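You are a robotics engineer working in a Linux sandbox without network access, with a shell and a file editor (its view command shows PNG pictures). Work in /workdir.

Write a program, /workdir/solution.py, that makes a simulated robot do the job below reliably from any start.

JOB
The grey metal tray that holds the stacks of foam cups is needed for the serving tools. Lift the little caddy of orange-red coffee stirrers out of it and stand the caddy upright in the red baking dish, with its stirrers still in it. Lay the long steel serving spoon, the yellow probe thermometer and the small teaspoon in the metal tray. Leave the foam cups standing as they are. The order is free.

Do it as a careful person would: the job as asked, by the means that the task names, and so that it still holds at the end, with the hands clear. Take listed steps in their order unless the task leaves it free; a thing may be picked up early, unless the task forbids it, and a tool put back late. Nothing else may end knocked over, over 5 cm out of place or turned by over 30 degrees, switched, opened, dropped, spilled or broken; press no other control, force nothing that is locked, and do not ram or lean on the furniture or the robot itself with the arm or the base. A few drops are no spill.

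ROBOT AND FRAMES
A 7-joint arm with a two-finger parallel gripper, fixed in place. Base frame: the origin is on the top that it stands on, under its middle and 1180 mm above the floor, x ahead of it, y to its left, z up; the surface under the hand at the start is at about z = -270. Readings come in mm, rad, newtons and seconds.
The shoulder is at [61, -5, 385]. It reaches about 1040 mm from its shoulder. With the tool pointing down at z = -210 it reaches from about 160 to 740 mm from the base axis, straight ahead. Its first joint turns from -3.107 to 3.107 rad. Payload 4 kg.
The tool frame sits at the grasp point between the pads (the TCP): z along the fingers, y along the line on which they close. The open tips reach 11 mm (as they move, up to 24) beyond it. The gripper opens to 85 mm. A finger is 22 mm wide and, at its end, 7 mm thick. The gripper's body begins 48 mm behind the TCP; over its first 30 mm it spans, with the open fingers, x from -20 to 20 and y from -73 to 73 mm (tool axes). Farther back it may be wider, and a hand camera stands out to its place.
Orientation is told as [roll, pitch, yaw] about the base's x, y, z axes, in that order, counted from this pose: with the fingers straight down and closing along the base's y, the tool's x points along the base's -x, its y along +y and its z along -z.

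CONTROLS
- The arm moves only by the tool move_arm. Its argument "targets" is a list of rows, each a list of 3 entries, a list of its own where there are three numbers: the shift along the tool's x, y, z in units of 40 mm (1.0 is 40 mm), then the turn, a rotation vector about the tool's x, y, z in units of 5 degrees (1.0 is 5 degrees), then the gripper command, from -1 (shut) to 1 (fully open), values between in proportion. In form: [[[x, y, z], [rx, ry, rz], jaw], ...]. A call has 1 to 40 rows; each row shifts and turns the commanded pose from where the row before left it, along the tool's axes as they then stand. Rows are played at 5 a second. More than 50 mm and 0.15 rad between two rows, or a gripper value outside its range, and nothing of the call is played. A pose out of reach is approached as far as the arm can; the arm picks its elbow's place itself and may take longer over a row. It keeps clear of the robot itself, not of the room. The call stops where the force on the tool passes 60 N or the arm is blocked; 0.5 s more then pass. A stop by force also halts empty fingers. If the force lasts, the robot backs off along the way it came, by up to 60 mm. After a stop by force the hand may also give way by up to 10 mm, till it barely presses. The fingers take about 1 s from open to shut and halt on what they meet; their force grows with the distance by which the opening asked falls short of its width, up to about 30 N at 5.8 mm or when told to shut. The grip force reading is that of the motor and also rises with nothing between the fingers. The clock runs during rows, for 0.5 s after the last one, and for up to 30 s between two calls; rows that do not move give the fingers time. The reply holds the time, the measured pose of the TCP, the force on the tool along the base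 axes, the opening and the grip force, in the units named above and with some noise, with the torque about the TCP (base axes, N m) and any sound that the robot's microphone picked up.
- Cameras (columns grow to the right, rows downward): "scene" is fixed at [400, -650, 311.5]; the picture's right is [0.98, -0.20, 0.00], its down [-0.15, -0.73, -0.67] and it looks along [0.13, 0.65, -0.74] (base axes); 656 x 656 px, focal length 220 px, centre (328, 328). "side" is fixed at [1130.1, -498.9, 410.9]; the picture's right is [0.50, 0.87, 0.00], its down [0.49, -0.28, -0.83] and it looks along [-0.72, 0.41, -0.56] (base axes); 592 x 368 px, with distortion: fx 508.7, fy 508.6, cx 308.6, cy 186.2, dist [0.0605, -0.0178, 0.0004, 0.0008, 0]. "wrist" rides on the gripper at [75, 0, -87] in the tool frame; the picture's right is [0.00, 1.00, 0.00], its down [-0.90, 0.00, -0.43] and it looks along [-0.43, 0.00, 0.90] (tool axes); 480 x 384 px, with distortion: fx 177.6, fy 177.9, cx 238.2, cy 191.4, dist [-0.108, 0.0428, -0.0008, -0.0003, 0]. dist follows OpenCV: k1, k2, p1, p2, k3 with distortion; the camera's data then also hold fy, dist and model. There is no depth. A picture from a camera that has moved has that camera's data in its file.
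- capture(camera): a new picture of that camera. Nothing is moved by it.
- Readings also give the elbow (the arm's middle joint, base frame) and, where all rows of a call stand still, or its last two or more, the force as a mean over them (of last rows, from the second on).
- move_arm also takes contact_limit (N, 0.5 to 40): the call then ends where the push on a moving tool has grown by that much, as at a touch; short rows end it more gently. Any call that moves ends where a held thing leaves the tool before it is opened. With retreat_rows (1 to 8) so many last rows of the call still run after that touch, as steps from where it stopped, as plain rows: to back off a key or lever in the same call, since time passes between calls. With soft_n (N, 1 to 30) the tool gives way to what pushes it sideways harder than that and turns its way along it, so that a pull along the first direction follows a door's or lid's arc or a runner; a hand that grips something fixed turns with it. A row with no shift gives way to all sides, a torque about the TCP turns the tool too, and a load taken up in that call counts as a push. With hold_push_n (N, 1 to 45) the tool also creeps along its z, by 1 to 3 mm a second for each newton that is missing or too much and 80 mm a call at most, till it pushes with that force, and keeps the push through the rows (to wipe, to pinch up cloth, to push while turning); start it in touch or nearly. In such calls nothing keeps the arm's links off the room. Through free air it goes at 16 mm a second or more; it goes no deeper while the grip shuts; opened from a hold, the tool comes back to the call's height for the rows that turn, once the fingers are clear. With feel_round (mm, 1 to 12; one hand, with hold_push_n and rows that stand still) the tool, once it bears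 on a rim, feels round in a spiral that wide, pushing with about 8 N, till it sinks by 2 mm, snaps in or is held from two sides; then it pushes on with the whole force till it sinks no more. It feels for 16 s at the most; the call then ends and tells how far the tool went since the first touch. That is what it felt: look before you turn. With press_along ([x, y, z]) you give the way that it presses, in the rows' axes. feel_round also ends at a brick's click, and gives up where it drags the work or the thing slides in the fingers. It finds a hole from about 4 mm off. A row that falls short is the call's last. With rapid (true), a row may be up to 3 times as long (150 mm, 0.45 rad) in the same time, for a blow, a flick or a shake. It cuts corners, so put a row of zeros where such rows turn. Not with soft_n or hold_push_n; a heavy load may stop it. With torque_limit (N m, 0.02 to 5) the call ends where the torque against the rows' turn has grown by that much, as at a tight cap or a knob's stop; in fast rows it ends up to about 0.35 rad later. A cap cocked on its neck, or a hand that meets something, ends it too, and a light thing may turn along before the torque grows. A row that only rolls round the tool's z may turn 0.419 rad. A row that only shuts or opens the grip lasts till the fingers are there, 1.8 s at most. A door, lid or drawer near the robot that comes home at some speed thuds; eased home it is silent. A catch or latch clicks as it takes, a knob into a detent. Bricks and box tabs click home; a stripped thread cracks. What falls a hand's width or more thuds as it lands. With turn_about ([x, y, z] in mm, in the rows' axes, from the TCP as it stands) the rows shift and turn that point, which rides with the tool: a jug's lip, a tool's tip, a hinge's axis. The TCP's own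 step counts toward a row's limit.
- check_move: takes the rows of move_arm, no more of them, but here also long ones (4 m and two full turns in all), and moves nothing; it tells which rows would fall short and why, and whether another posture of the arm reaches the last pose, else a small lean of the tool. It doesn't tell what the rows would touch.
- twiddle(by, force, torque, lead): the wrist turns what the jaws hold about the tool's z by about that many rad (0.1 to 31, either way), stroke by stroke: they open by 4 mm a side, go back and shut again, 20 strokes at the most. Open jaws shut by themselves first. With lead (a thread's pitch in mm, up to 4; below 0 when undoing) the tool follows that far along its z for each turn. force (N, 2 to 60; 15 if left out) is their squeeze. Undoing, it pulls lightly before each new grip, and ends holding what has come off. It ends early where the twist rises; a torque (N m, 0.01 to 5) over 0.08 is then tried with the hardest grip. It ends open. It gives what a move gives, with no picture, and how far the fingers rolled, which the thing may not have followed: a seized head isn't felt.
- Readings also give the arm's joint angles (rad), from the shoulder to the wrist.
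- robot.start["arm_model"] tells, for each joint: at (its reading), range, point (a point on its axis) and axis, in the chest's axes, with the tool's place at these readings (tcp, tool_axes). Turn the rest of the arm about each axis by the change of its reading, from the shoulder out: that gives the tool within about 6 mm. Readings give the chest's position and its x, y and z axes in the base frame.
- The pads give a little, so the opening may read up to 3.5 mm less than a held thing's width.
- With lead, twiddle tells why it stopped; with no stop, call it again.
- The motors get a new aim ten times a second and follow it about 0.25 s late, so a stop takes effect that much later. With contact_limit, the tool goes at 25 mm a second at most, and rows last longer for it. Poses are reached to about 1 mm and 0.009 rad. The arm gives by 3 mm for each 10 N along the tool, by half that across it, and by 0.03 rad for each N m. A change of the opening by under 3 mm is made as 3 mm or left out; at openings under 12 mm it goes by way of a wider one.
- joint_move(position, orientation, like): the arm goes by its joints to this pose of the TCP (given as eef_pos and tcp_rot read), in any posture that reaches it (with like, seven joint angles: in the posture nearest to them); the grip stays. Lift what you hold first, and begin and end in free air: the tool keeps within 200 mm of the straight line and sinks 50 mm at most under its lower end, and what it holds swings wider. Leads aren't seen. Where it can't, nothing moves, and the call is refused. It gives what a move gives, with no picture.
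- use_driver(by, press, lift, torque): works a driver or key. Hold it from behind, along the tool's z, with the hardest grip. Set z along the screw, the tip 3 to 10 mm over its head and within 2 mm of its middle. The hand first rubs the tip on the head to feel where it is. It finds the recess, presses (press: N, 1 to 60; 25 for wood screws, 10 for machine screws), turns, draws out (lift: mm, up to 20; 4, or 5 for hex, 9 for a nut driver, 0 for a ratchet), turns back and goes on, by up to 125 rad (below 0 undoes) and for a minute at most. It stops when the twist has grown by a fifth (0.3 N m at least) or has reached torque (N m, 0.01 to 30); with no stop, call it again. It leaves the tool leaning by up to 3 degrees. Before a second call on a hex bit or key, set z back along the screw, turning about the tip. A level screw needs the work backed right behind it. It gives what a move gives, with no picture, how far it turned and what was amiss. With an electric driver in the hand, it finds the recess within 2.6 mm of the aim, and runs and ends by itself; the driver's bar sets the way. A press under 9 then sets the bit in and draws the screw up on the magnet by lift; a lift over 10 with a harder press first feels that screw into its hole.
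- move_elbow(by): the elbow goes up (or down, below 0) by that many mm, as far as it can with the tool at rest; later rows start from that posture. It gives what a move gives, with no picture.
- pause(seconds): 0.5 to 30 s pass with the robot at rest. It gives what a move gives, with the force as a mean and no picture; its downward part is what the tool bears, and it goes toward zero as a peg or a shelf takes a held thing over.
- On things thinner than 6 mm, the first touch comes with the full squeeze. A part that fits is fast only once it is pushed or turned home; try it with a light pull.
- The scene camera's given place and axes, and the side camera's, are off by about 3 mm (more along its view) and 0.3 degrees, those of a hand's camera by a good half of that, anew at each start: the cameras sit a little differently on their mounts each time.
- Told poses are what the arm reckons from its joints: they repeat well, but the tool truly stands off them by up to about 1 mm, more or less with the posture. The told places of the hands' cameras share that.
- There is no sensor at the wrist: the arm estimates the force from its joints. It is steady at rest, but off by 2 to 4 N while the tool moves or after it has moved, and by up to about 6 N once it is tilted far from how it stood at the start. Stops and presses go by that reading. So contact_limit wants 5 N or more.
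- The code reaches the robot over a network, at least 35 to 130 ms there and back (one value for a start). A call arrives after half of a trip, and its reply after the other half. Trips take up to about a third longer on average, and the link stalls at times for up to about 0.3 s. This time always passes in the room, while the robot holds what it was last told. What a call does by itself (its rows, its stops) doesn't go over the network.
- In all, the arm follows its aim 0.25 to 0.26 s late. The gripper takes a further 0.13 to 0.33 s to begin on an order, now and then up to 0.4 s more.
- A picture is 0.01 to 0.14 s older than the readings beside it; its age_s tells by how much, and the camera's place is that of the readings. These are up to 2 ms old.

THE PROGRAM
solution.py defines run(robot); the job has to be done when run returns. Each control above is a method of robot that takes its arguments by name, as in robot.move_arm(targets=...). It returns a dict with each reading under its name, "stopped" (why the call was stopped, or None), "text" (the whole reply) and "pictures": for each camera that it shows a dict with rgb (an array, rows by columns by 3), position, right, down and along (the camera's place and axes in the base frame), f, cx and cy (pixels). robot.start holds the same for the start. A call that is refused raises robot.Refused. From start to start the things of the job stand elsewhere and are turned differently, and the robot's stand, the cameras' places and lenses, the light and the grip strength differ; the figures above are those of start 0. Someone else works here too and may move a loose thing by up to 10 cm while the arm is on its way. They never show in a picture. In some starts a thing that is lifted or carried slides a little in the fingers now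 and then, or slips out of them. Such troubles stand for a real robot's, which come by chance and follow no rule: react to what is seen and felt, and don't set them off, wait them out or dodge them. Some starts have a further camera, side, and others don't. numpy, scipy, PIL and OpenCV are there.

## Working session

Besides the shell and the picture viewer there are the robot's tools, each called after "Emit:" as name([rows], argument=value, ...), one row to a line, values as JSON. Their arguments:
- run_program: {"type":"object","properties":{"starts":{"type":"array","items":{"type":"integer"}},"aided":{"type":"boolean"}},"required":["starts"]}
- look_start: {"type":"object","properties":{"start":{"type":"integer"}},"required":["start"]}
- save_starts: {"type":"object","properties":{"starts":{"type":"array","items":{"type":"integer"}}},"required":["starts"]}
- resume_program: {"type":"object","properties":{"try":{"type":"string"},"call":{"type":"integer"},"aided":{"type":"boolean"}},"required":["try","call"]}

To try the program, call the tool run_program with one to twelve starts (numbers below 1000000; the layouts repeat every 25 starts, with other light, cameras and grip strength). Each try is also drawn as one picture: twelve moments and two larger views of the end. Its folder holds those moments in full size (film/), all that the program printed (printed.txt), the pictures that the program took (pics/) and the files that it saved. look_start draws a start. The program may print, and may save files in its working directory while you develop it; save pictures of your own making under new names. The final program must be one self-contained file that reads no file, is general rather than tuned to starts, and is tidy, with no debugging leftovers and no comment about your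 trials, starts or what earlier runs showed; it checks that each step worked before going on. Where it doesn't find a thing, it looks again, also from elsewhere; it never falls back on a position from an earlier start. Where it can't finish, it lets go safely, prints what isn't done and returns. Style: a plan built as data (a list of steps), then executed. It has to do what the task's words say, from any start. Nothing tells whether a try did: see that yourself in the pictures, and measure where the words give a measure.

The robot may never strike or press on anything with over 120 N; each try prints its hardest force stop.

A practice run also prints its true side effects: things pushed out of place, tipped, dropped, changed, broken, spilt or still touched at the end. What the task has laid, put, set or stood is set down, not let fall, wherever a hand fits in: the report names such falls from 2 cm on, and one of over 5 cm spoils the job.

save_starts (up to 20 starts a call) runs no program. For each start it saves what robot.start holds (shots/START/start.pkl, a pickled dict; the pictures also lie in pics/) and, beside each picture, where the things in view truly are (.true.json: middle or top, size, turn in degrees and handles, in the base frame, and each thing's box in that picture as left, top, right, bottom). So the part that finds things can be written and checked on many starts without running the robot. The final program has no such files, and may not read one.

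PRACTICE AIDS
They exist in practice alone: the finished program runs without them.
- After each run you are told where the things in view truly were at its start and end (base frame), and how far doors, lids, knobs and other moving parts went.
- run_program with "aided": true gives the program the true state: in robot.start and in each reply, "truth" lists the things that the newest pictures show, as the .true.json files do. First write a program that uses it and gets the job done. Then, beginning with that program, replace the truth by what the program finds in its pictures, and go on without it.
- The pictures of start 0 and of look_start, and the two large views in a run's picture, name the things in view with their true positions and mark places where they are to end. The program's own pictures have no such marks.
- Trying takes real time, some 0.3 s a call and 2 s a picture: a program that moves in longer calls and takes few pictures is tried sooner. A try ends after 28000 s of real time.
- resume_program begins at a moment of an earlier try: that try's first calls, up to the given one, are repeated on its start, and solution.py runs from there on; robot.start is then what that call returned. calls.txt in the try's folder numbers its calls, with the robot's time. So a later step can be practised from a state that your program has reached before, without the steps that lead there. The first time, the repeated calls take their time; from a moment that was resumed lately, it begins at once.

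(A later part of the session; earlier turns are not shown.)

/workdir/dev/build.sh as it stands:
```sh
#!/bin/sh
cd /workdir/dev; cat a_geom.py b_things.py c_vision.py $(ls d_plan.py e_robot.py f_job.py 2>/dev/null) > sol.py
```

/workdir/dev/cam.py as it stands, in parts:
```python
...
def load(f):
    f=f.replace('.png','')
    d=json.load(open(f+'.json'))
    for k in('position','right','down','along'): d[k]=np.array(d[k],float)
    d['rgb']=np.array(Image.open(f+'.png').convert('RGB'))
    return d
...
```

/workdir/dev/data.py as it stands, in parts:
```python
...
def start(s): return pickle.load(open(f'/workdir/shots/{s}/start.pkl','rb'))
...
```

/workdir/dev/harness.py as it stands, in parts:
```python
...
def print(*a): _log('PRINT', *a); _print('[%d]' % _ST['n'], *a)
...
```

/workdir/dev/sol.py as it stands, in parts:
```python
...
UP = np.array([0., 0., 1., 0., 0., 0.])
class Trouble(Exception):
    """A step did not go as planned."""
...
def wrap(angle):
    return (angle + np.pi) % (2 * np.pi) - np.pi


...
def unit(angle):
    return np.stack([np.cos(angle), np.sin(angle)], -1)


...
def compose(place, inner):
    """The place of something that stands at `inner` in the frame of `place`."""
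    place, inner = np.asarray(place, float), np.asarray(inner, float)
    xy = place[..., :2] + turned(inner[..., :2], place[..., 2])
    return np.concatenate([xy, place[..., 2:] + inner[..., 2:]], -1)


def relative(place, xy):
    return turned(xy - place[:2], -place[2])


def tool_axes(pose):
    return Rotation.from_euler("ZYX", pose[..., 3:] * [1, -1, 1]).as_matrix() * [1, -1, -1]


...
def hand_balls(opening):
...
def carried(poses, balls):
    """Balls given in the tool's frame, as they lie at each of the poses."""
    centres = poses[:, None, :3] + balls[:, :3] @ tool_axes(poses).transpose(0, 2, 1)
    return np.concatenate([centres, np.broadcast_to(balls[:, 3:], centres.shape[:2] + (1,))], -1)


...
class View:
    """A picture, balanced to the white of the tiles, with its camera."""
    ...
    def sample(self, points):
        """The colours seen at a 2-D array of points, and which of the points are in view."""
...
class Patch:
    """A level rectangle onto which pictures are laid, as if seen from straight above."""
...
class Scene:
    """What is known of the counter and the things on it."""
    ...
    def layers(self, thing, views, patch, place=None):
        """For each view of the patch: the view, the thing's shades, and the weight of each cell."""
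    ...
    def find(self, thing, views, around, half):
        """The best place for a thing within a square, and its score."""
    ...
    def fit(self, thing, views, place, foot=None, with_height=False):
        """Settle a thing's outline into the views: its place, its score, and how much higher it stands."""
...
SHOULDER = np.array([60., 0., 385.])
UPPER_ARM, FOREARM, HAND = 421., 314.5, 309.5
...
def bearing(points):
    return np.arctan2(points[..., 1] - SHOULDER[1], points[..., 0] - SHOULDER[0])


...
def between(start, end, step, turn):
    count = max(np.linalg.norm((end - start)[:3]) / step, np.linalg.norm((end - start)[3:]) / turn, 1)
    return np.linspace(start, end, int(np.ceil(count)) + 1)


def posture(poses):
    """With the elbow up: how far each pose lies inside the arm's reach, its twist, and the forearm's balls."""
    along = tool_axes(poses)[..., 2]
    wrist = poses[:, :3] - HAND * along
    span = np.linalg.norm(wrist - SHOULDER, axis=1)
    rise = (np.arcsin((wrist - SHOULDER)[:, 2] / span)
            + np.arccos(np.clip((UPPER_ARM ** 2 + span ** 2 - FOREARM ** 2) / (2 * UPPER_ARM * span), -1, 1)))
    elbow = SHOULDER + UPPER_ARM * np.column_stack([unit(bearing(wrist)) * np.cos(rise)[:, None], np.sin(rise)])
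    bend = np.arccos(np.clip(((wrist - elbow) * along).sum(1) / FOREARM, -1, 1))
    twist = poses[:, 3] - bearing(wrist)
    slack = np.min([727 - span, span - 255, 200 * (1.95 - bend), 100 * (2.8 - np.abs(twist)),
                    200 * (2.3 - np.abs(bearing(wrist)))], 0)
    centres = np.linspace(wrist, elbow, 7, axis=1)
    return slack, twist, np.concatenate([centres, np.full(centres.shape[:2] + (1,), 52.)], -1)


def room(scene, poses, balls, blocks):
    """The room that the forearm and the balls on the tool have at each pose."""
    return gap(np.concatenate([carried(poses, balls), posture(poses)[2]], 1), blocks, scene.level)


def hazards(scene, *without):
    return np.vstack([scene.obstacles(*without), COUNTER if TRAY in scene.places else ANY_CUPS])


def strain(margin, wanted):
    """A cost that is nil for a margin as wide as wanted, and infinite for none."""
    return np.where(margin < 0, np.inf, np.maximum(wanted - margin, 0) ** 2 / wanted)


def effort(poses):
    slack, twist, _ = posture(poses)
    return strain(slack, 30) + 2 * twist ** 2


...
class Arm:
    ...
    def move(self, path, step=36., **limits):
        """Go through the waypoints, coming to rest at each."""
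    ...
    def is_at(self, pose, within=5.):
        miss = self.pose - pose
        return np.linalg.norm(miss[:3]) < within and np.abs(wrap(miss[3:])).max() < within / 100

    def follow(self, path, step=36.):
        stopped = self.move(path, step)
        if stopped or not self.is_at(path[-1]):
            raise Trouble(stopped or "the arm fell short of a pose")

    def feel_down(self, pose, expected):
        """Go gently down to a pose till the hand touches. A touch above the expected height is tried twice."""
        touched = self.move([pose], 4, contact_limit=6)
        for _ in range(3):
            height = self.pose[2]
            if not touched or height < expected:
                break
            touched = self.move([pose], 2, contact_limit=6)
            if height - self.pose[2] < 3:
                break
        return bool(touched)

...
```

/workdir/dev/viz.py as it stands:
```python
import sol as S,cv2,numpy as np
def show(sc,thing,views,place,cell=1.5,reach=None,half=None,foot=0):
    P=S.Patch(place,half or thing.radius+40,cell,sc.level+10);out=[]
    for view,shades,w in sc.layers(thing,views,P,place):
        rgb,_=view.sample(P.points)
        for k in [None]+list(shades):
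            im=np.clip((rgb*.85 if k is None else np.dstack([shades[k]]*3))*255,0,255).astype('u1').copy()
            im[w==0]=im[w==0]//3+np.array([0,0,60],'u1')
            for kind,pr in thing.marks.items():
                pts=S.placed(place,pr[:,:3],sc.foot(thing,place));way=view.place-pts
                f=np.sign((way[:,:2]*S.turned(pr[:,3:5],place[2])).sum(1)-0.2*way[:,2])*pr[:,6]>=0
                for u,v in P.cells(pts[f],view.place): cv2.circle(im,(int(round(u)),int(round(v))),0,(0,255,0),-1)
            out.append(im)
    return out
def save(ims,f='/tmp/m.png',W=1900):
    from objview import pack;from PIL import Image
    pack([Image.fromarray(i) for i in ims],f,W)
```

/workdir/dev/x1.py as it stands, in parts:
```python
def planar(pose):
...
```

View /workdir/start0/pics/000_scene.png

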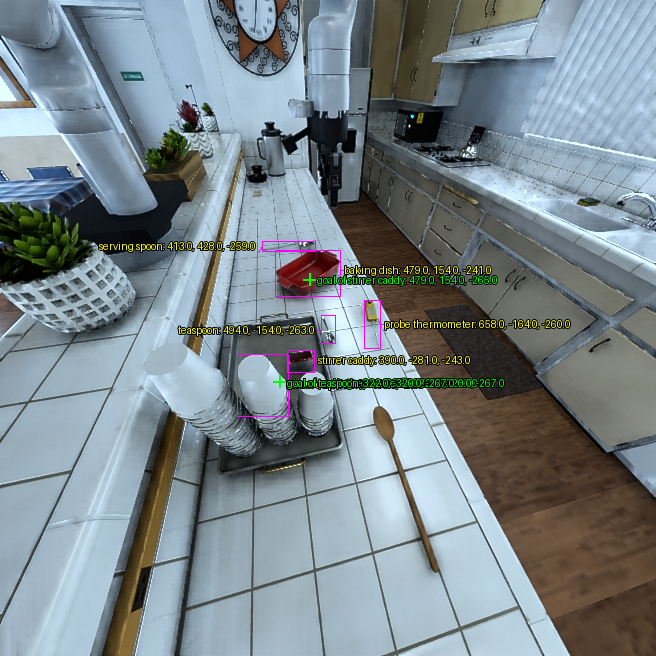

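```bash
cd /workdir/dev; cp -r /workdir/dev /workdir/dev_bak1; python3 - <<'E'
import pickle,numpy as np
s=pickle.load(open('/workdir/shots/0/start.pkl','rb'))
for j in s['arm_model']['joints'] if 'joints' in s['arm_model'] else s['arm_model']: print(j)
E
time python3 t9.py 2>&1 | cut -c1-230
```

```text
at
range
point
axis
slides
tcp
tool_axes
 0 | 0 f1 l-0.1 r0.00>(-0,0,-180) v0 z125 | 0 f0 l-0.0 r0.00>(-68,50,-78) v0 z125 | 0 f1 l-0.0 r0.00>(60,44,90) v0 z60 | 0 f0 l-0.1 r-0.07>(-21,104,-90) v0 z80 7s
 1 | 0 f1 l0.2 r0.00>(0,0,180) v0 z125 | 0 f0 l0.2 r-0.09>(-30,51,-108) v1 z100 | pull0.6 0 f0 l0.2 r-0.13>(58,56,-90) v0 z80 | 0 f1 l0.5 r0.00>(-60,104,72) v0 z80 7s
 2 | 0 f1 l-0.1 r0.00>(0,0,30) v0 z125 | 0 f0 l-0.1 r0.00>(-68,50,-78) v0 z125 | 0 f1 l-0.0 r0.00>(60,44,90) v0 z80 | 0 f1 l-0.0 r0.00>(-20,92,90) v0 z80 7s
 3 | 0 f1 l-0.1 r0.00>(0,0,30) v0 z125 | 0 f0 l-0.0 r0.00>(-68,50,-78) v1 z100 | 0 f1 l0.5 r0.07>(61,44,90) v1 z80 | 0 f0 l-0.0 r0.00>(-20,104,-90) v0 z80 8s
 4 | 0 f1 l0.3 r0.00>(-0,-0,-180) v0 z125 | 0 f0 l-0.2 r0.00>(4,68,50) v1 z80 | 0 f0 l0.6 r0.07>(37,19,-130) v0 z60 | 0 f1 l0.1 r0.00>(-76,98,90) v0 z80 5s
 5 | 0 f1 l-0.1 r0.00>(-0,0,-150) v0 z125 | 0 f0 l-0.0 r0.00>(-68,50,-78) v0 z125 | 0 f1 l-0.0 r0.00>(60,44,90) v1 z60 | 0 f1 l0.2 r0.07>(-27,104,96) v0 z60 5s
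 6 | 0 f1 l-0.1 r0.00>(0,0,-0) v0 z125 | 0 f0 l-0.0 r0.00>(-68,50,-78) v1 z100 | 0 f1 l-0.1 r0.00>(60,44,90) v0 z60 | 0 f0 l0.1 r0.15>(-17,104,-90) v0 z60 4s
 7 | 0 f1 l-0.1 r0.00>(0,-0,-150) v0 z125 | 0 f1 l-0.0 r0.00>(4,50,108) v0 z125 | 0 f0 l0.3 r-0.07>(-69,38,-78) v0 z80 | 0 f1 l0.1 r0.00>(76,26,90) v0 z60 5s
 8 | 0 f1 l-0.1 r0.00>(0,-0,-135) v0 z125 | 0 f1 l-0.0 r0.00>(4,50,108) v0 z125 | 0 f0 l0.3 r0.07>(-67,38,-78) v0 z60 | 0 f0 l-0.0 r0.00>(76,38,-90) v0 z60 5s
 9 | 0 f1 l-0.1 r0.00>(0,0,30) v0 z125 | 0 f1 l-0.0 r0.00>(4,50,108) v0 z125 | 0 f1 l-0.0 r0.00>(68,50,96) v0 z60 | 0 f0 l0.2 r0.00>(-76,8,-90) v0 z60 4s
10 | 0 f1 l0.3 r0.00>(0,-0,-0) v0 z125 | 0 f0 l0.3 r0.00>(-28,50,-108) v1 z100 | pull1.0 pull0.6 0 f0 l0.4 r0.07>(61,62,-90) v0 z80 | 0 f0 l0.1 r0.00>(-76,104,-90) v1 z80 5s
11 | 0 f1 l-0.1 r0.00>(-0,0,-180) v0 z125 | 0 f1 l0.2 r0.00>(4,50,108) v1 z100 | 0 f0 l0.1 r0.00>(-68,62,-78) v0 z80 | 0 f1 l0.2 r0.00>(76,20,90) v0 z60 4s
12 | 0 f1 l-0.1 r0.00>(0,0,30) v0 z125 | 0 f1 l-0.0 r0.00>(4,50,108) v0 z100 | 0 f0 l0.2 r0.00>(-68,50,-78) v1 z80 | 0 f1 l-0.0 r0.00>(76,38,90) v0 z60 4s
13 | 0 f0 l-0.1 r0.00>(0,-0,-150) v1 z125 | 0 f0 l-0.0 r0.00>(4,50,108) v2 z125 | pull0.6 0 f0 l0.2 r0.13>(66,50,96) v1 z80 | 0 f1 l0.2 r0.00>(-76,62,-84) v1 z60 6s
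14 | 0 f0 l-0.1 r0.00>(0,0,-165) v1 z300 | 0 f1 l0.1 r0.00>(-68,50,-78) v2 z160 | 0 f1 l-0.0 r0.00>(60,62,-90) v1 z100 | 0 f1 l0.1 r0.15>(-15,92,-90) v1 z80 9s
15 | 0 f1 l-0.1 r0.00>(-0,-0,15) v0 z125 | 0 f0 l-0.1 r0.00>(-28,50,-108) v0 z125 | 0 f1 l-0.1 r0.00>(60,44,90) v0 z60 | 0 f1 l0.2 r0.00>(-52,110,72) v0 z80 4s
16 | 0 f1 l-0.1 r0.00>(0,0,15) v0 z125 | 0 f0 l-0.0 r0.00>(-68,50,-78) v0 z125 | 0 f1 l0.3 r-0.07>(59,44,90) v0 z80 | 0 f0 l-0.0 r0.00>(-20,104,-90) v0 z80 4s
17 | 0 f1 l-0.0 r0.00>(0,0,135) v0 z125 | 0 f0 l-0.0 r0.00>(-68,50,-78) v1 z100 | 0 f1 l-0.0 r0.07>(61,44,90) v0 z60 | 0 f0 l0.1 r0.00>(-20,104,-90) v1 z80 4s
18 | 0 f1 l-0.1 r0.00>(-0,-0,-150) v0 z125 | 0 f1 l-0.0 r0.00>(4,50,108) v1 z100 | 0 f0 l0.3 r0.00>(-68,38,-78) v1 z80 | 0 f1 l-0.0 r0.00>(76,38,90) v0 z60 4s
19 | 0 f0 l-0.1 r0.00>(-0,0,45) v2 z125 | 0 f0 l-0.0 r0.00>(4,50,108) v2 z125 | 0 f1 l-0.0 r0.00>(-68,50,-78) v1 z60 | 0 f0 l0.2 r0.00>(60,104,90) v0 z60 6s
20 | 0 f1 l-0.1 r0.00>(-0,0,-150) v0 z125 | 0 f0 l-0.0 r0.00>(-68,50,-78) v0 z125 | 0 f1 l0.2 r0.00>(60,44,90) v0 z60 | 0 f0 l-0.0 r0.00>(-20,104,-90) v1 z80 4s
21 | 0 f1 l0.3 r0.00>(0,0,150) v0 z125 | 0 f0 l-0.3 r-0.17>(6,66,50) v1 z100 | 0 f1 l0.2 r0.00>(-84,74,78) v1 z80 | 0 f1 l0.6 r0.00>(60,2,90) v0 z60 4s
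22 | 0 f1 l0.1 r0.00>(0,0,-180) v0 z125 | 0 f1 l-0.0 r0.00>(4,50,108) v1 z100 | 0 f0 l0.1 r0.07>(-67,62,-78) v1 z160 | 0 f1 l-0.0 r0.00>(76,38,90) v0 z60 4s
23 | 0 f1 l-0.1 r0.00>(0,0,30) v0 z125 | 0 f0 l-0.0 r0.00>(-68,50,-78) v0 z125 | 0 f0 l0.2 r-0.13>(58,62,-90) v1 z80 | 0 f1 l0.1 r0.07>(-27,104,90) v0 z60 4s
24 | 0 f0 l-0.1 r0.00>(0,-0,45) v2 z125 | 0 f0 l-0.1 r0.09>(2,49,108) v1 z80 | 0 f1 l-0.0 r0.00>(-68,38,-78) v0 z60 | 0 f1 l-0.0 r0.00>(76,104,-90) v1 z80 5s
real	2m8.642s
user	2m8.152s
sys	0m0.609s
```

```bash
cd /workdir/dev; python3 - <<'E'
import re
s=open('d_plan.py').read()
a=s.index('def posture(poses):');b=s.index('def room(')
s=s[:a]+'''def posture(poses):
    """With the elbow up and the fingers in the plane of the arm: how far each pose lies inside the arm's
    reach, its joint angles, and balls that fill the forearm."""
    axes = tool_axes(poses)
    along = axes[..., 2]
    wrist = poses[:, :3] - HAND * along
    span = np.linalg.norm(wrist - SHOULDER, axis=1)
    way = (wrist - SHOULDER) / span[:, None]
    apart = np.maximum(np.linalg.norm(np.cross(way, along), axis=1), 1e-9)
    normal = np.cross(way, along) / apart[:, None]
    rise = np.arccos(np.clip((UPPER_ARM ** 2 + span ** 2 - FOREARM ** 2) / (2 * UPPER_ARM * span), -1, 1))[:, None]
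    upper = way * np.cos(rise) + np.cross(way, normal) * np.sin(rise)
    elbow = SHOULDER + UPPER_ARM * upper

    def angle(start, end, about):
        return np.arctan2((np.cross(start, end) * about).sum(1), (start * end).sum(1))

    facing = bearing(wrist)
    left = np.column_stack([unit(facing + np.pi / 2), 0 * facing])
    turn = facing + wrap(2 * (bearing(elbow) - facing)) / 2
    hinge = np.column_stack([unit(turn + np.pi / 2), 0 * turn])
    bend, twist = angle(wrist - elbow, along, normal), poses[:, 3] - facing
    twist += wrap(angle(-axes[..., 1], normal, along) - twist)
    joints = np.column_stack([turn, angle(UP[:3], upper, hinge), angle(normal, hinge, upper),
                              angle(upper, wrist - elbow, normal), 0 * turn, bend, twist])
    slack = np.min([727 - span, span - 255, 300 * (apart - 0.08), 100 * (1.2 - np.abs(angle(left, normal, way))),
                    200 * (1.95 - np.abs(bend)), 100 * (2.8 - np.abs(twist)), 200 * (2.3 - np.abs(facing))], 0)
    centres = np.linspace(wrist, elbow, 7, axis=1)
    return slack, joints, np.concatenate([centres, np.full(centres.shape[:2] + (1,), 52.)], -1)


'''+s[b:]
s=s.replace('''    slack, twist, _ = posture(poses)
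    return strain(slack, 30) + 2 * twist ** 2''','''    slack, joints, _ = posture(poses)
    return strain(slack, 30) + 2 * joints[:, 6] ** 2 + 6 * joints[:, 2] ** 2''')
open('d_plan.py','w').write(s)
E
sh build.sh; python3 - <<'E'
import sys;sys.path.insert(0,'/workdir/dev')
from sol import *
src=open('/workdir/dev/x1.py').read();exec(src[:src.index('def run')])
rng=np.random.default_rng(0)
P=np.column_stack([rng.uniform(300,600,8),rng.uniform(-300,300,8),rng.uniform(-250,200,8),rng.uniform(-2,2,8),rng.uniform(-.3,.5,8),rng.uniform(-.2,.2,8)])
s,J,_=posture(P)
for p,j,k in zip(P,J,s): print(np.round(j,2),np.round(planar(p),2),round(k))
E
time python3 t9.py 2>&1 | cut -c1-230
```

```text
[0.13 0.77 0.06 1.7  0.   0.87 0.38] [0.13 0.77 0.06 1.7  0.   0.87 0.38] 116
[ 1.13  1.06  0.33  1.96  0.    0.17 -1.43] [ 1.13  1.06  0.33  1.96  0.    0.17 -1.43] 91
[ 0.42  1.31 -0.13  2.11  0.   -0.25  1.54] [ 0.42  1.31 -0.13  2.11  0.   -0.25  1.54] 106
[-0.96  1.14 -0.05  2.06 -0.   -0.12  2.87] [-0.96  1.14 -0.05  2.06  0.   -0.12  2.87] -7
[0.43 1.59 0.01 1.3  0.   0.15 0.31] [0.43 1.59 0.01 1.3  0.   0.15 0.31] 118
[-0.9   1.69 -0.42  0.93 -0.    0.66  1.55] [-0.9   1.69 -0.42  0.93  0.    0.66  1.55] 68
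[ 0.09  0.92 -0.18  2.3   0.   -0.51  0.56] [ 0.09  0.92 -0.18  2.3   0.   -0.51  0.56] 60
[-0.47  0.97 -0.06  1.66 -0.    0.53 -0.01] [-0.47  0.97 -0.06  1.66  0.    0.53 -0.01] 115
 0 | 0 f1 l-0.1 r0.00>(-0,0,-180) v0 z125 | 0 f0 l-0.0 r0.00>(-68,50,-78) v0 z125 | 0 f1 l-0.1 r0.00>(60,44,90) v0 z60 | 0 f0 l-0.1 r-0.07>(-21,104,-90) v0 z80 5s
 1 | 0 f1 l0.2 r0.00>(0,0,180) v0 z125 | 0 f0 l0.2 r-0.09>(-30,51,-108) v1 z100 | pull0.6 0 f0 l0.2 r-0.13>(58,56,-90) v0 z80 | 0 f0 l0.2 r0.00>(-52,110,-108) v0 z80 4s
 2 | 0 f1 l-0.1 r0.00>(0,0,15) v0 z125 | 0 f0 l-0.1 r0.00>(-68,50,-78) v0 z125 | 0 f1 l-0.0 r0.00>(60,44,90) v0 z80 | 0 f1 l-0.0 r0.00>(-20,92,90) v0 z80 4s
 3 | 0 f1 l-0.1 r0.00>(0,0,30) v0 z125 | 0 f0 l-0.0 r0.00>(-68,50,-78) v1 z100 | 0 f1 l0.3 r0.13>(62,44,90) v1 z80 | 0 f0 l-0.1 r0.00>(-20,104,-90) v0 z80 4s
 4 | 0 f1 l0.3 r0.00>(-0,-0,-180) v0 z125 | 0 f0 l-0.2 r0.00>(4,68,50) v1 z80 | 0 f0 l0.6 r0.07>(37,19,-130) v0 z60 | 0 f1 l0.1 r0.00>(-76,98,90) v0 z80 4s
 5 | 0 f1 l-0.1 r0.00>(-0,0,-165) v0 z125 | 0 f0 l-0.0 r0.00>(-68,50,-78) v0 z125 | 0 f1 l-0.1 r0.00>(60,44,90) v1 z60 | 0 f1 l0.2 r0.07>(-27,104,96) v0 z60 5s
 6 | 0 f1 l-0.1 r0.00>(0,0,-0) v0 z125 | 0 f0 l-0.0 r0.00>(-68,50,-78) v1 z100 | 0 f1 l-0.1 r0.00>(60,44,90) v0 z60 | 0 f0 l-0.0 r0.15>(-17,104,-90) v0 z60 4s
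 7 | 0 f1 l-0.1 r0.00>(0,-0,-150) v0 z125 | 0 f1 l-0.0 r0.00>(4,50,108) v0 z125 | 0 f0 l0.3 r-0.07>(-69,38,-78) v0 z80 | 0 f1 l0.1 r0.00>(76,26,90) v0 z60 5s
 8 | 0 f1 l-0.1 r0.00>(0,-0,-150) v0 z125 | 0 f1 l-0.0 r0.00>(4,50,108) v0 z125 | 0 f0 l0.3 r0.07>(-67,38,-78) v0 z60 | 0 f0 l-0.1 r0.00>(76,50,-90) v0 z60 4s
 9 | 0 f1 l-0.1 r0.00>(0,0,15) v0 z125 | 0 f1 l-0.0 r0.00>(4,50,108) v0 z125 | 0 f1 l-0.1 r0.00>(68,50,96) v0 z60 | 0 f0 l0.2 r0.00>(-76,8,-90) v0 z60 4s
10 | 0 f1 l0.3 r0.00>(0,-0,-0) v0 z125 | 0 f0 l0.3 r0.00>(-28,50,-108) v1 z100 | pull1.0 pull0.6 0 f0 l0.4 r0.07>(61,62,-90) v0 z80 | 0 f0 l0.1 r0.00>(-76,104,-90) v1 z80 5s
11 | 0 f1 l-0.1 r0.00>(-0,0,-180) v0 z125 | 0 f0 l-0.1 r0.00>(-68,50,-78) v0 z125 | 0 f0 l0.2 r0.00>(60,62,-90) v0 z60 | 0 f1 l0.1 r0.00>(-28,104,96) v0 z60 4s
12 | 0 f1 l-0.1 r0.00>(0,0,15) v0 z125 | 0 f1 l-0.1 r0.00>(4,50,108) v1 z100 | 0 f0 l0.2 r0.00>(-68,50,-78) v1 z80 | 0 f1 l-0.0 r0.00>(76,38,90) v0 z60 4s
13 | 0 f0 l-0.1 r0.00>(0,-0,-150) v1 z125 | 0 f0 l-0.0 r0.00>(4,50,108) v2 z125 | pull0.7 0 f0 l0.1 r0.13>(66,50,96) v1 z80 | 0 f1 l0.2 r0.00>(-76,62,-84) v1 z60 6s
14 | 0 f0 l-0.1 r0.00>(0,0,-180) v1 z300 | 0 f1 l0.1 r0.00>(-68,50,-78) v2 z160 | 0 f1 l-0.0 r0.00>(60,62,-90) v1 z100 | 0 f1 l0.1 r0.15>(-15,92,-90) v1 z80 11s
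15 | 0 f1 l-0.1 r0.00>(-0,-0,15) v0 z125 | 0 f0 l-0.1 r0.00>(-28,50,-108) v0 z125 | 0 f1 l-0.1 r0.00>(60,44,90) v0 z60 | 0 f1 l0.2 r0.00>(-52,110,72) v0 z80 4s
16 | 0 f1 l-0.1 r0.00>(0,0,15) v0 z125 | 0 f0 l-0.0 r0.00>(-68,50,-78) v0 z125 | 0 f1 l0.1 r-0.13>(58,44,90) v0 z80 | 0 f0 l-0.1 r0.00>(-20,104,-90) v0 z80 4s
17 | 0 f0 l-0.1 r0.00>(0,0,-0) v0 z125 | 0 f0 l-0.0 r0.00>(-68,50,-78) v1 z100 | 0 f1 l-0.0 r0.07>(61,44,90) v0 z60 | 0 f0 l0.1 r0.00>(-20,104,-90) v1 z80 4s
18 | 0 f1 l-0.1 r0.00>(-0,0,-165) v0 z125 | 0 f0 l-0.1 r0.00>(-68,50,-78) v0 z100 | 0 f0 l0.3 r0.00>(60,50,-90) v0 z60 | 0 f1 l-0.0 r0.00>(-20,92,90) v0 z80 4s
19 | 0 f0 l-0.1 r0.00>(-0,0,30) v2 z125 | 0 f0 l-0.0 r0.00>(4,50,108) v2 z125 | 0 f1 l-0.1 r0.00>(-68,50,-78) v1 z60 | 0 f0 l-0.0 r0.07>(59,86,90) v0 z60 8s
20 | 0 f1 l-0.1 r0.00>(-0,0,-150) v0 z125 | 0 f0 l-0.0 r0.00>(-68,50,-78) v0 z125 | 0 f1 l0.2 r0.00>(60,44,90) v0 z60 | 0 f0 l-0.0 r0.00>(-20,104,-90) v1 z80 4s
21 | 0 f1 l0.3 r0.00>(0,0,150) v0 z125 | 0 f0 l-0.3 r-0.17>(6,66,50) v1 z100 | 0 f1 l0.1 r0.00>(-84,74,78) v1 z80 | 0 f1 l0.5 r0.07>(61,2,90) v0 z80 6s
22 | 0 f1 l-0.0 r0.00>(0,0,-180) v0 z125 | 0 f1 l-0.0 r0.00>(4,50,108) v1 z100 | 0 f0 l0.1 r0.07>(-67,62,-78) v1 z160 | 0 f1 l-0.1 r0.00>(76,50,90) v0 z60 5s
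23 | 0 f1 l-0.1 r0.00>(0,0,15) v0 z125 | 0 f0 l-0.0 r0.00>(-68,50,-78) v0 z125 | 0 f0 l0.1 r-0.13>(42,62,-90) v1 z80 | 0 f1 l0.1 r0.07>(-27,104,90) v0 z60 5s
24 | 0 f0 l-0.1 r0.00>(0,-0,30) v2 z125 | 0 f0 l-0.1 r0.09>(2,49,108) v1 z80 | 0 f1 l-0.0 r0.00>(-68,38,-78) v0 z60 | 0 f1 l-0.0 r0.00>(76,104,-90) v1 z80 6s
real	2m4.469s
user	2m4.144s
sys	0m0.504s
```

```bash
cd /workdir/dev; python3 - <<'E'
s=open('e_robot.py').read()
a=s.index('    def follow(self');b=s.index('    def feel_down')
s=s[:a]+'''    def follow(self, pose, step):
        """Go straight to a pose, and see that the hand is there."""
        for _ in range(2):
            stopped = self.move([pose], step)
            if stopped or self.is_at(pose, 2.5):
                break
        if stopped or not self.is_at(pose):
            raise Trouble(stopped or "the arm fell short of a pose")

    def hop(self, pose):
        """Go to a pose close by through the joints, which keeps the arm in its planned posture."""
        angles = Rotation.from_matrix(tool_axes(pose) * [-1, 1, -1]).as_euler("xyz")
        try:
            self.reading = self.robot.joint_move(position=pose[:3].tolist(), orientation=angles.tolist(),
                                                 like=posture(pose[None])[1][0].tolist())
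        except self.robot.Refused:
            return self.move([pose], 20)
        return self.reading["stopped"]

    def travel(self, path):
        """Go through waypoints in free air."""
        for goal in path:
            for pose in [] if self.is_at(goal, 2) else between(self.pose, goal, 120, 0.55)[1:]:
                stopped = self.hop(pose)
                if stopped:
                    raise Trouble(stopped)
        if not self.is_at(path[-1], 2.5):
            self.follow(path[-1], 10)

'''+s[b:]
open('e_robot.py','w').write(s)
E
cat > ev.py <<'E'
# offline access to recorded runs
import sol as S,pickle,glob,numpy as np,cam,os
TH={t.name:t for t in (S.TRAY,S.DISH,S.CADDY,S.SERVING_SPOON,S.THERMOMETER,S.TEASPOON,S.WOODEN_SPOON)}
class Run:
    def __init__(s,name):
        s.name=name;s.dir='/workdir/runs/'+name
        rec,s.ev=pickle.load(open(s.dir+'/rec.pkl','rb'));s.rec={r['n']:r for r in rec};s.cache={}
    def pic(s,n):
        r=s.rec[n];return cam.load(f"{s.dir}/pics/{n:03d}_{r['cam']}")
    def view(s,n):
        if n not in s.cache:
            r=s.rec[n];s.cache[n]=S.View(s.pic(n),S.carried(r['pose'][None],S.hand_balls(round(min(r['opening'],85))))[0])
        return s.cache[n]
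    def scene(s,e):
        sc=S.Scene();sc.level=e['level'];sc.counter=e['counter'];sc.places={TH[k]:v for k,v in e['places'].items()};return sc
    def truth(s,e): return s.rec[max(e['views'])]['truth'] if e['views'] else {}
def runs(pat='00[78]*'): return [Run(os.path.basename(os.path.dirname(f))) for f in sorted(glob.glob(f'/workdir/runs/{pat}/rec.pkl'))]
def err(th,p,t):
    m=np.pi if th is S.DISH else 2*np.pi
    return np.r_[S.relative(t,p[:2]),np.degrees((p[2]-t[2]+m/2)%m-m/2)]
def fe(e): return '(%4.0f %4.0f %4.0f)'%tuple(e)
E
sh build.sh; ls ../runs/008_start26/pics | head -8; python3 - <<'E'
import sys;sys.path.insert(0,'/workdir/dev')
from ev import *
import viz
ims=[]
for R in runs()[:6]:
    e=[e for e in R.ev if e['op']=='search'][0];sc=R.scene(e)
    ns=e['views'];V=[R.view(n) for n in ns if R.rec[n]['cam']=='wrist']
    mid=S.compose(sc.counter,(286,S.relative(sc.counter,sc.places[S.DISH][:2])[1],np.pi/2))
    P=S.Patch(mid,(900,300),2,sc.level+8)
    L=[]
    for v in V:
        rgb,seen=v.sample(P.points);way=v.place-P.points
        L.append((rgb,(seen*(300**2*way[...,2]/np.linalg.norm(way,axis=-1)**3)**4)[...,None]))
    w=sum(l[1] for l in L);m=sum(l[0]*l[1] for l in L)/(w+1e-12)
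    ims.append(np.clip(m*220,0,255).astype('u1'));print(R.name,len(V))
viz.save(ims,W=1820)
E
```

```text
000_scene.json
000_scene.png
000_side.json
000_side.png
000_wrist.json
000_wrist.png
001_scene.json
001_scene.pngTraceback (most recent call last):
  File "<stdin>", line 7, in <module>
  File "/workdir/dev/ev.py", line 12, in view
    r=s.rec[n];s.cache[n]=S.View(s.pic(n),S.carried(r['pose'][None],S.hand_balls(round(min(r['opening'],85))))[0])
                                 ~~~~~^^^
  File "/workdir/dev/ev.py", line 9, in pic
    r=s.rec[n];return cam.load(f"{s.dir}/pics/{n:03d}_{r['cam']}")
                      ~~~~~~~~^^^^^^^^^^^^^^^^^^^^^^^^^^^^^^^^^^^^
  File "/workdir/dev/cam.py", line 5, in load
    d=json.load(open(f+'.json'))
                ~~~~^^^^^^^^^^^
FileNotFoundError: [Errno 2] No such file or directory: '/workdir/runs/007_start0/pics/005_wrist.json'
```

View /tmp/m.png

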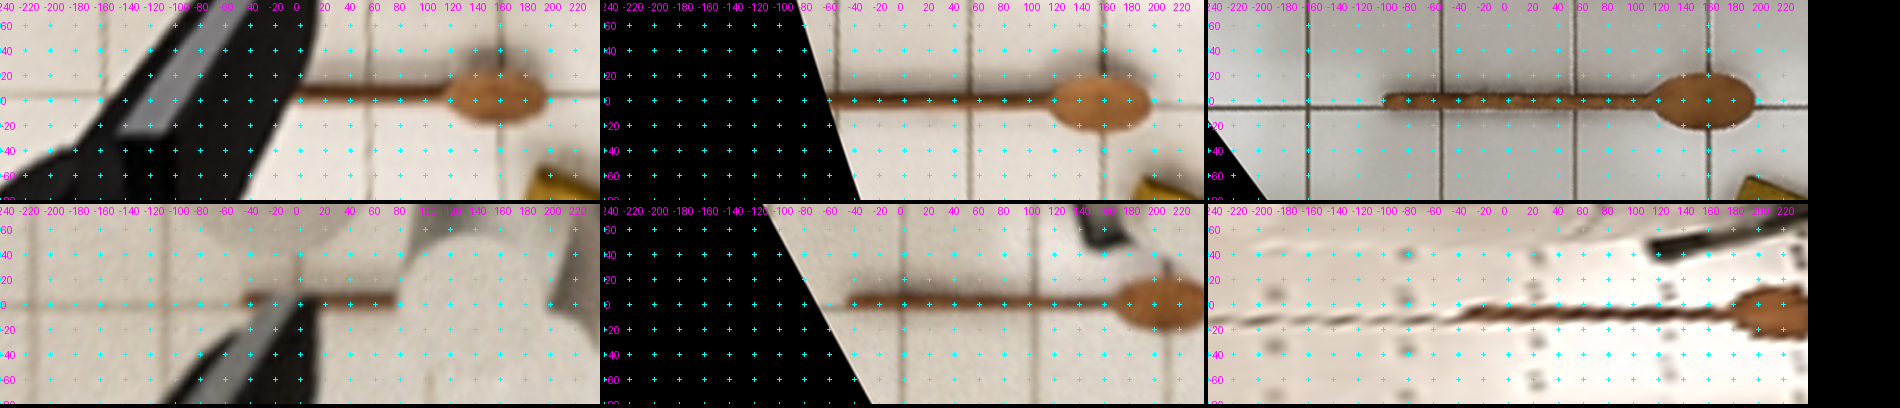

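```bash
cd /workdir/dev; ls ../runs/007_start0/pics/*.png | wc -l; ls ../runs/007_start0/pics/*.png | head -12 | xargs -n1 basename; python3 - <<'E'
import pickle
rec,ev=pickle.load(open('/workdir/runs/007_start0/rec.pkl','rb'));print(len(rec),[(r['n'],r['cam']) for r in rec][:10])
E
cat ../runs/007_start0/pics/001_scene.json | head -30
```

```text
37
000_scene.png
000_side.png
000_wrist.png
001_scene.png
003_wrist.png
006_wrist.png
008_wrist.png
011_wrist.png
014_wrist.png
016_wrist.png
018_wrist.png
021_wrist.png
34 [(1, 'scene'), (3, 'wrist'), (5, 'wrist'), (7, 'wrist'), (9, 'wrist'), (11, 'wrist'), (13, 'wrist'), (15, 'wrist'), (17, 'wrist'), (19, 'wrist')]
{"position": [400.0, -650.0, 311.5], "right": [0.9795, -0.2016, 0.0], "down": [-0.1502, -0.7295, -0.6673], "along": [0.1345, 0.6536, -0.7447], "f": 219.8, "cx": 328.0, "cy": 328.0, "age_s": 0.093}
```

```bash
cd /workdir/dev; python3 - <<'E'
s=open('ev.py').read()
s=s.replace("s.cache={}","s.cache={}\n        fs=[f for f in sorted(glob.glob(s.dir+'/pics/*.png')) if '/000_' not in f];assert len(fs)==len(rec),(name,len(fs),len(rec))\n        for r,f in zip(rec,fs): r['file']=f;assert r['cam'] in f")
s=s.replace("""cam.load(f"{s.dir}/pics/{n:03d}_{r['cam']}")""","cam.load(r['file'])")
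open('ev.py','w').write(s)
E
cat > v1.py <<'E'
from ev import *
import viz,sys
ims=[]
for R in runs()[int(sys.argv[1]):int(sys.argv[2])]:
    e=[e for e in R.ev if e['op']=='search'][0];sc=R.scene(e)
    ns=e['views'];V=[R.view(n) for n in ns if R.rec[n]['cam']=='wrist']
    mid=S.compose(sc.counter,(286,S.relative(sc.counter,sc.places[S.DISH][:2])[1],np.pi/2))
    P=S.Patch(mid,(900,300),2,sc.level+8)
    L=[]
    for v in V:
        rgb,seen=v.sample(P.points);way=v.place-P.points
        L.append((rgb,(seen*(300**2*way[...,2]/np.linalg.norm(way,axis=-1)**3)**4)[...,None]))
    w=sum(l[1] for l in L);m=sum(l[0]*l[1] for l in L)/(w+1e-12)
    ims.append(np.clip(m*220,0,255).astype('u1'));print(R.name,len(V))
viz.save(ims,W=1820)
E
python3 v1.py 0 11
```

```text
007_start0 10
008_start26 6
008_start29 7
008_start32 11
008_start35 7
008_start38 11
008_start39 11
008_start41 11
008_start44 10
008_start46 7
008_start49 11
```

View /tmp/m.png

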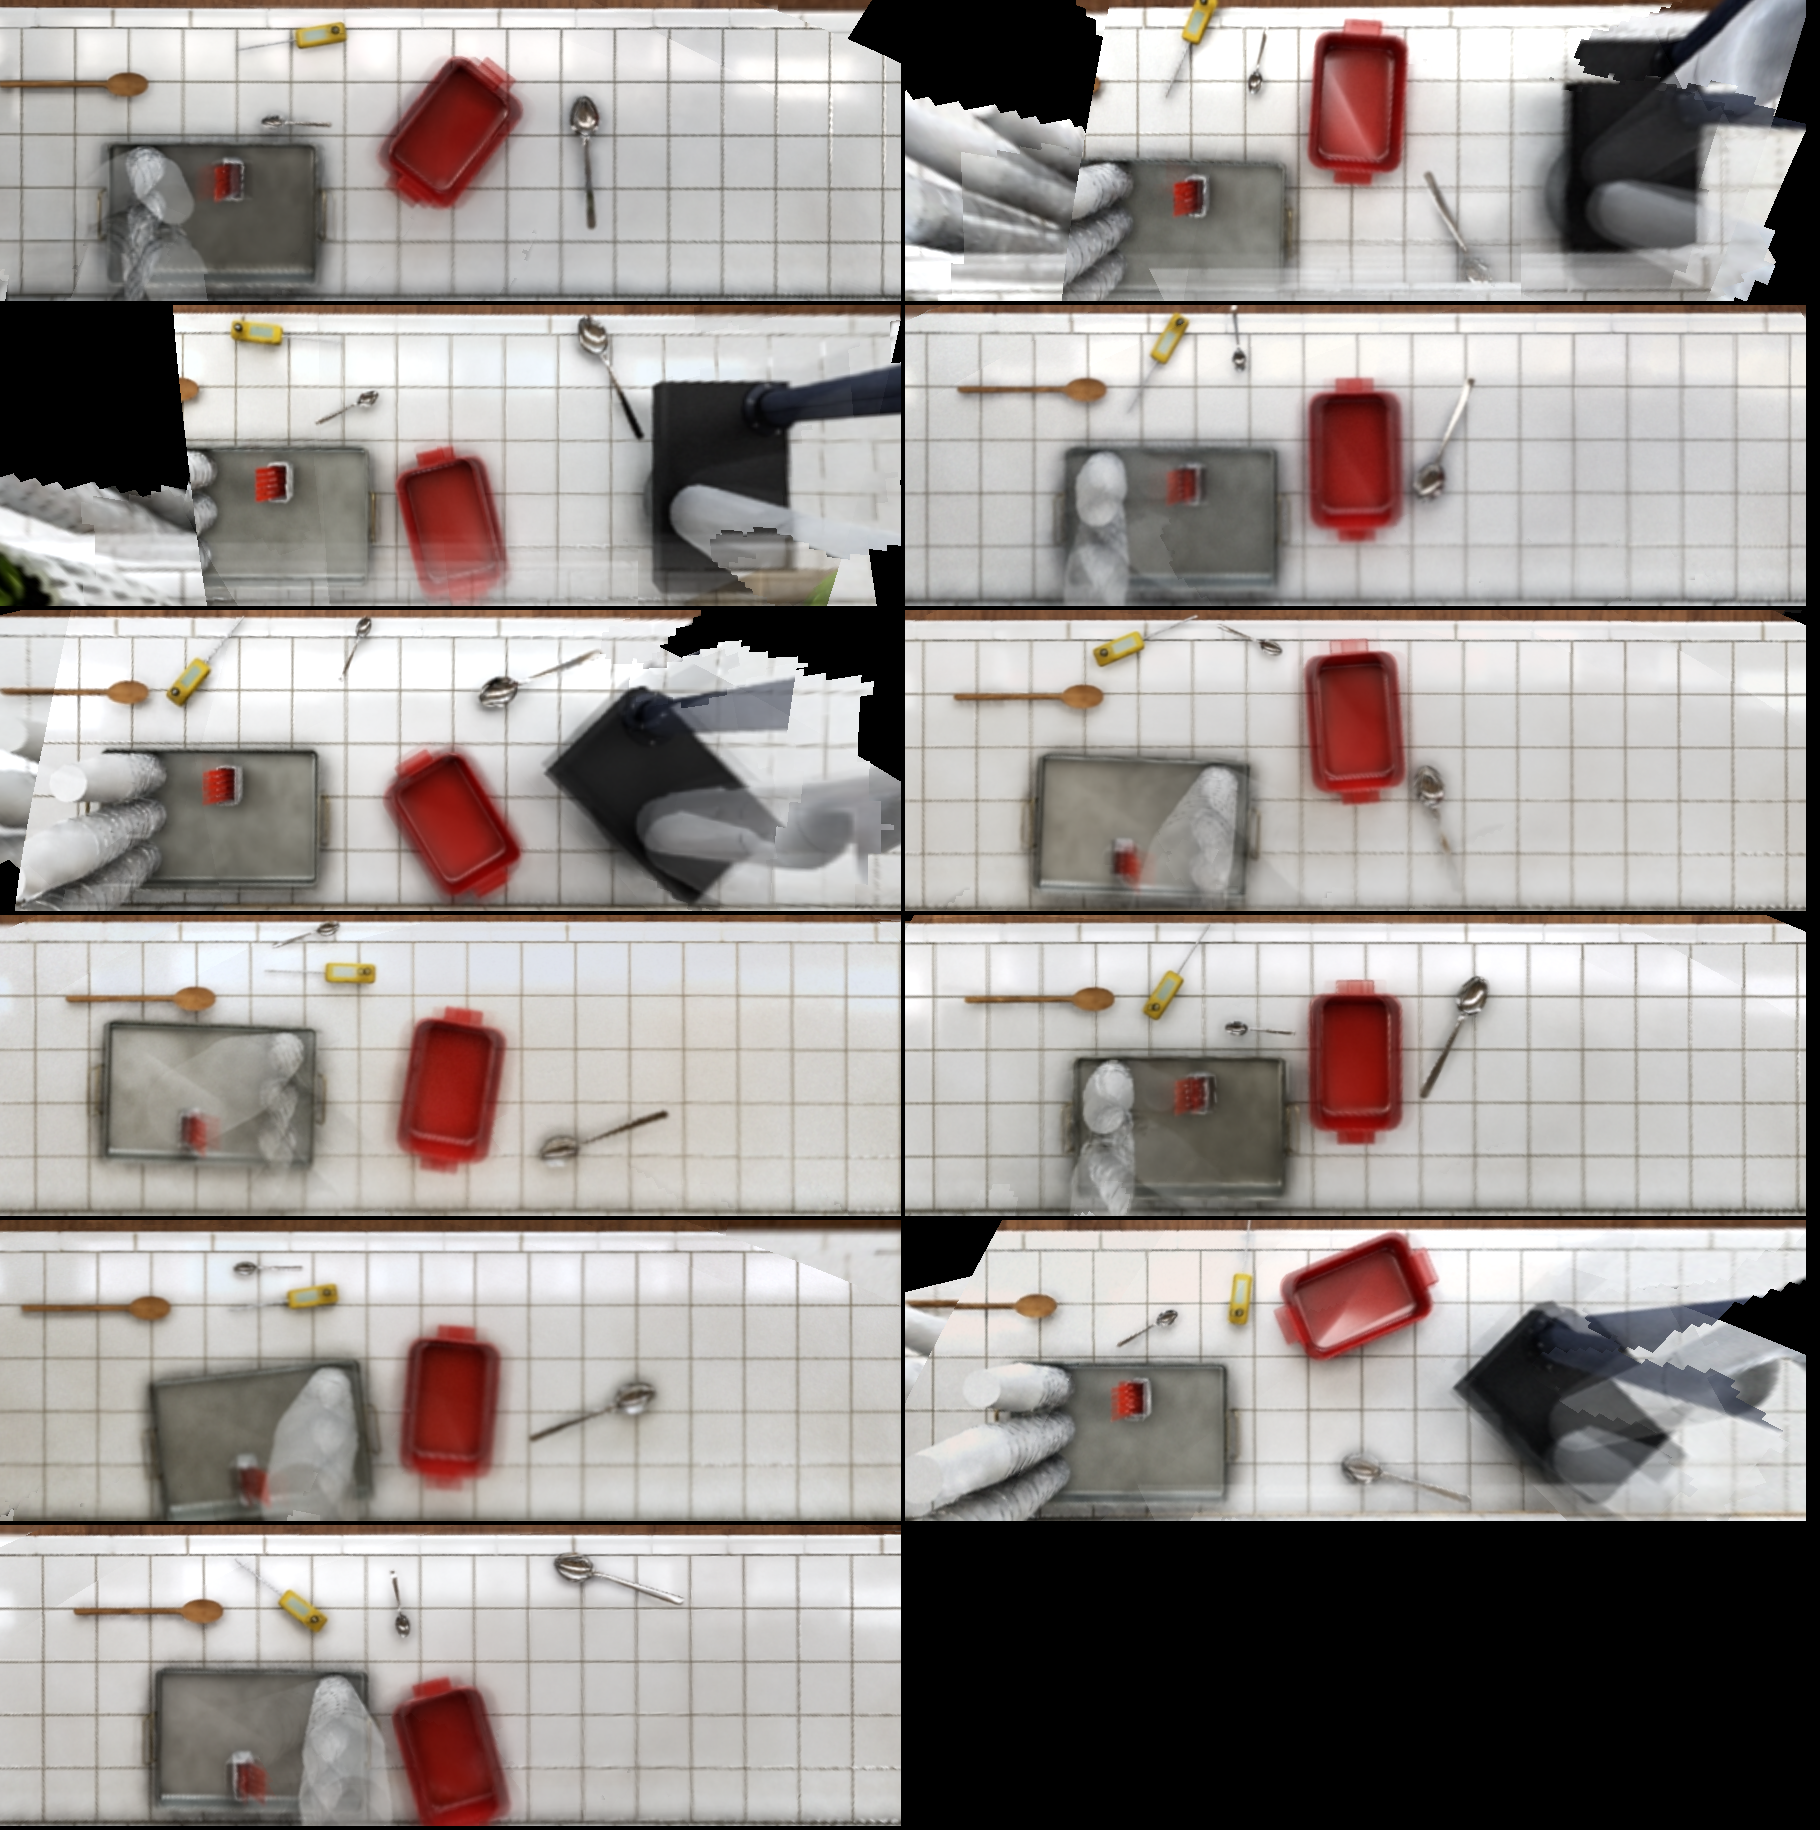

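```bash
cd /workdir/dev; cat > v2.py <<'E'
from ev import *
import viz,sys,cv2
ims=[]
for R in runs():
  for e in R.ev:
    th=TH[e['thing']]
    if e['op']!='search' or th not in (S.SERVING_SPOON,S.TEASPOON): continue
    sc=R.scene(e);V=[R.view(n) for n in e['views']];T=R.truth(e)[th.name]
    along=S.relative(sc.counter,sc.places[S.DISH][:2])[1];mid=S.compose(sc.counter,(286,along,0))
    p,q=sc.find(th,V,mid[:2],(286,900));pt,qt,_=sc.fit(th,V,T)
    er=err(th,p,T);bad=np.hypot(*er[:2])>20 or abs(er[2])>10
    print(R.name,th.name,fe(er),'%.2f true %.2f'%(q,qt),fe(err(th,pt,T)),np.round(S.relative(sc.counter,p[:2])-[0,along]),'BAD' if bad else '',flush=True)
    if bad:
        P=S.Patch(p,(th.radius+30,60),1.5,sc.level+10);L=sc.layers(th,V,P,p)
        if not L: continue
        w=sum(l[2] for l in L)+1e-6;rgb=sum(l[0].sample(P.points)[0]*l[2][...,None] for l in L)/w[...,None];b=sum(l[1]['busy']*l[2] for l in L)/w
        ims.append(np.vstack([np.clip(rgb*220,0,255),np.dstack([b*255]*3),np.dstack([w/w.max()*255]*3)]).astype('u1'))
viz.save(ims,W=1500)
E
time python3 v2.py
```

```text
007_start0 serving spoon (-187 -696  -86) 0.27 true 0.50 (   2    4    0) [  25. -411.] BAD
007_start0 teaspoon ( 465  215  174) 0.40 true 0.29 (  -2    0    1) [ 580. -764.] BAD
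008_start26 serving spoon (-236 -540  -55) 0.26 true 0.42 (  -2   -2    1) [568. 582.] BAD
008_start26 teaspoon ( 300 -126  165) 0.23 true 0.40 (  -0   -0   -0) [ 148. -120.] BAD
008_start29 serving spoon ( -90  472  120) 0.46 true 0.43 (  -1   -3   -0) [570. 787.] BAD
008_start29 teaspoon (1009  251 -153) 0.30 true 0.42 (   0    1    0) [575. 815.] BAD
008_start32 serving spoon (-472 -458 -116) 0.55 true 0.24 (   1   -0    0) [586. 786.] BAD
008_start32 teaspoon (-119  611   91) 0.42 true 0.38 (  -0    1    1) [ 574. -855.] BAD
008_start35 serving spoon (   2   -1    1) 0.43 true 0.43 (   1   -1    1) [454. 179.] 
008_start35 teaspoon (  53  915  -89) 0.33 true 0.32 (   2    1    1) [184. 664.] BAD
008_start38 serving spoon ( 660 -776  -72) 0.41 true 0.19 (   6   -1    2) [ 581. -750.] BAD
008_start38 teaspoon ( 117  527  161) 0.31 true 0.27 (  -1   -3    1) [  -2. -318.] BAD
008_start39 serving spoon (-666  237 -160) 0.61 true 0.47 (  -1    2    1) [577. 866.] BAD
008_start39 teaspoon (1123  305   19) 0.43 true 0.25 (   1   -5    2) [576. 875.] BAD
008_start41 serving spoon (-199 -978 -112) 0.54 true 0.54 (   6    1    0) [ 586. -776.] BAD
008_start41 teaspoon ( 536  189  173) 0.39 true 0.37 (  -1    2    1) [ 580. -713.] BAD
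008_start44 serving spoon (-783 -743 -154) 0.37 true 0.38 (   2    2   -0) [ 579. -729.] BAD
008_start44 teaspoon (-1094   64 -171) 0.39 true 0.33 (   0   -2   -1) [576. 728.] BAD
008_start46 serving spoon (-652  717  168) 0.60 true 0.26 (   5    0   -0) [571. 927.] BAD
008_start46 teaspoon (-290 -397 -151) 0.51 true 0.42 (  -1    0    1) [ 575. -861.] BAD
008_start49 serving spoon (-496  255  166) 0.63 true 0.33 (   2   -1   -0) [572. 884.] BAD
008_start49 teaspoon (  38 -1033  -79) 0.44 true 0.38 (   2   -2   -1) [573. 919.] BAD
real	1m21.369s
user	1m25.409s
sys	0m0.736s
```

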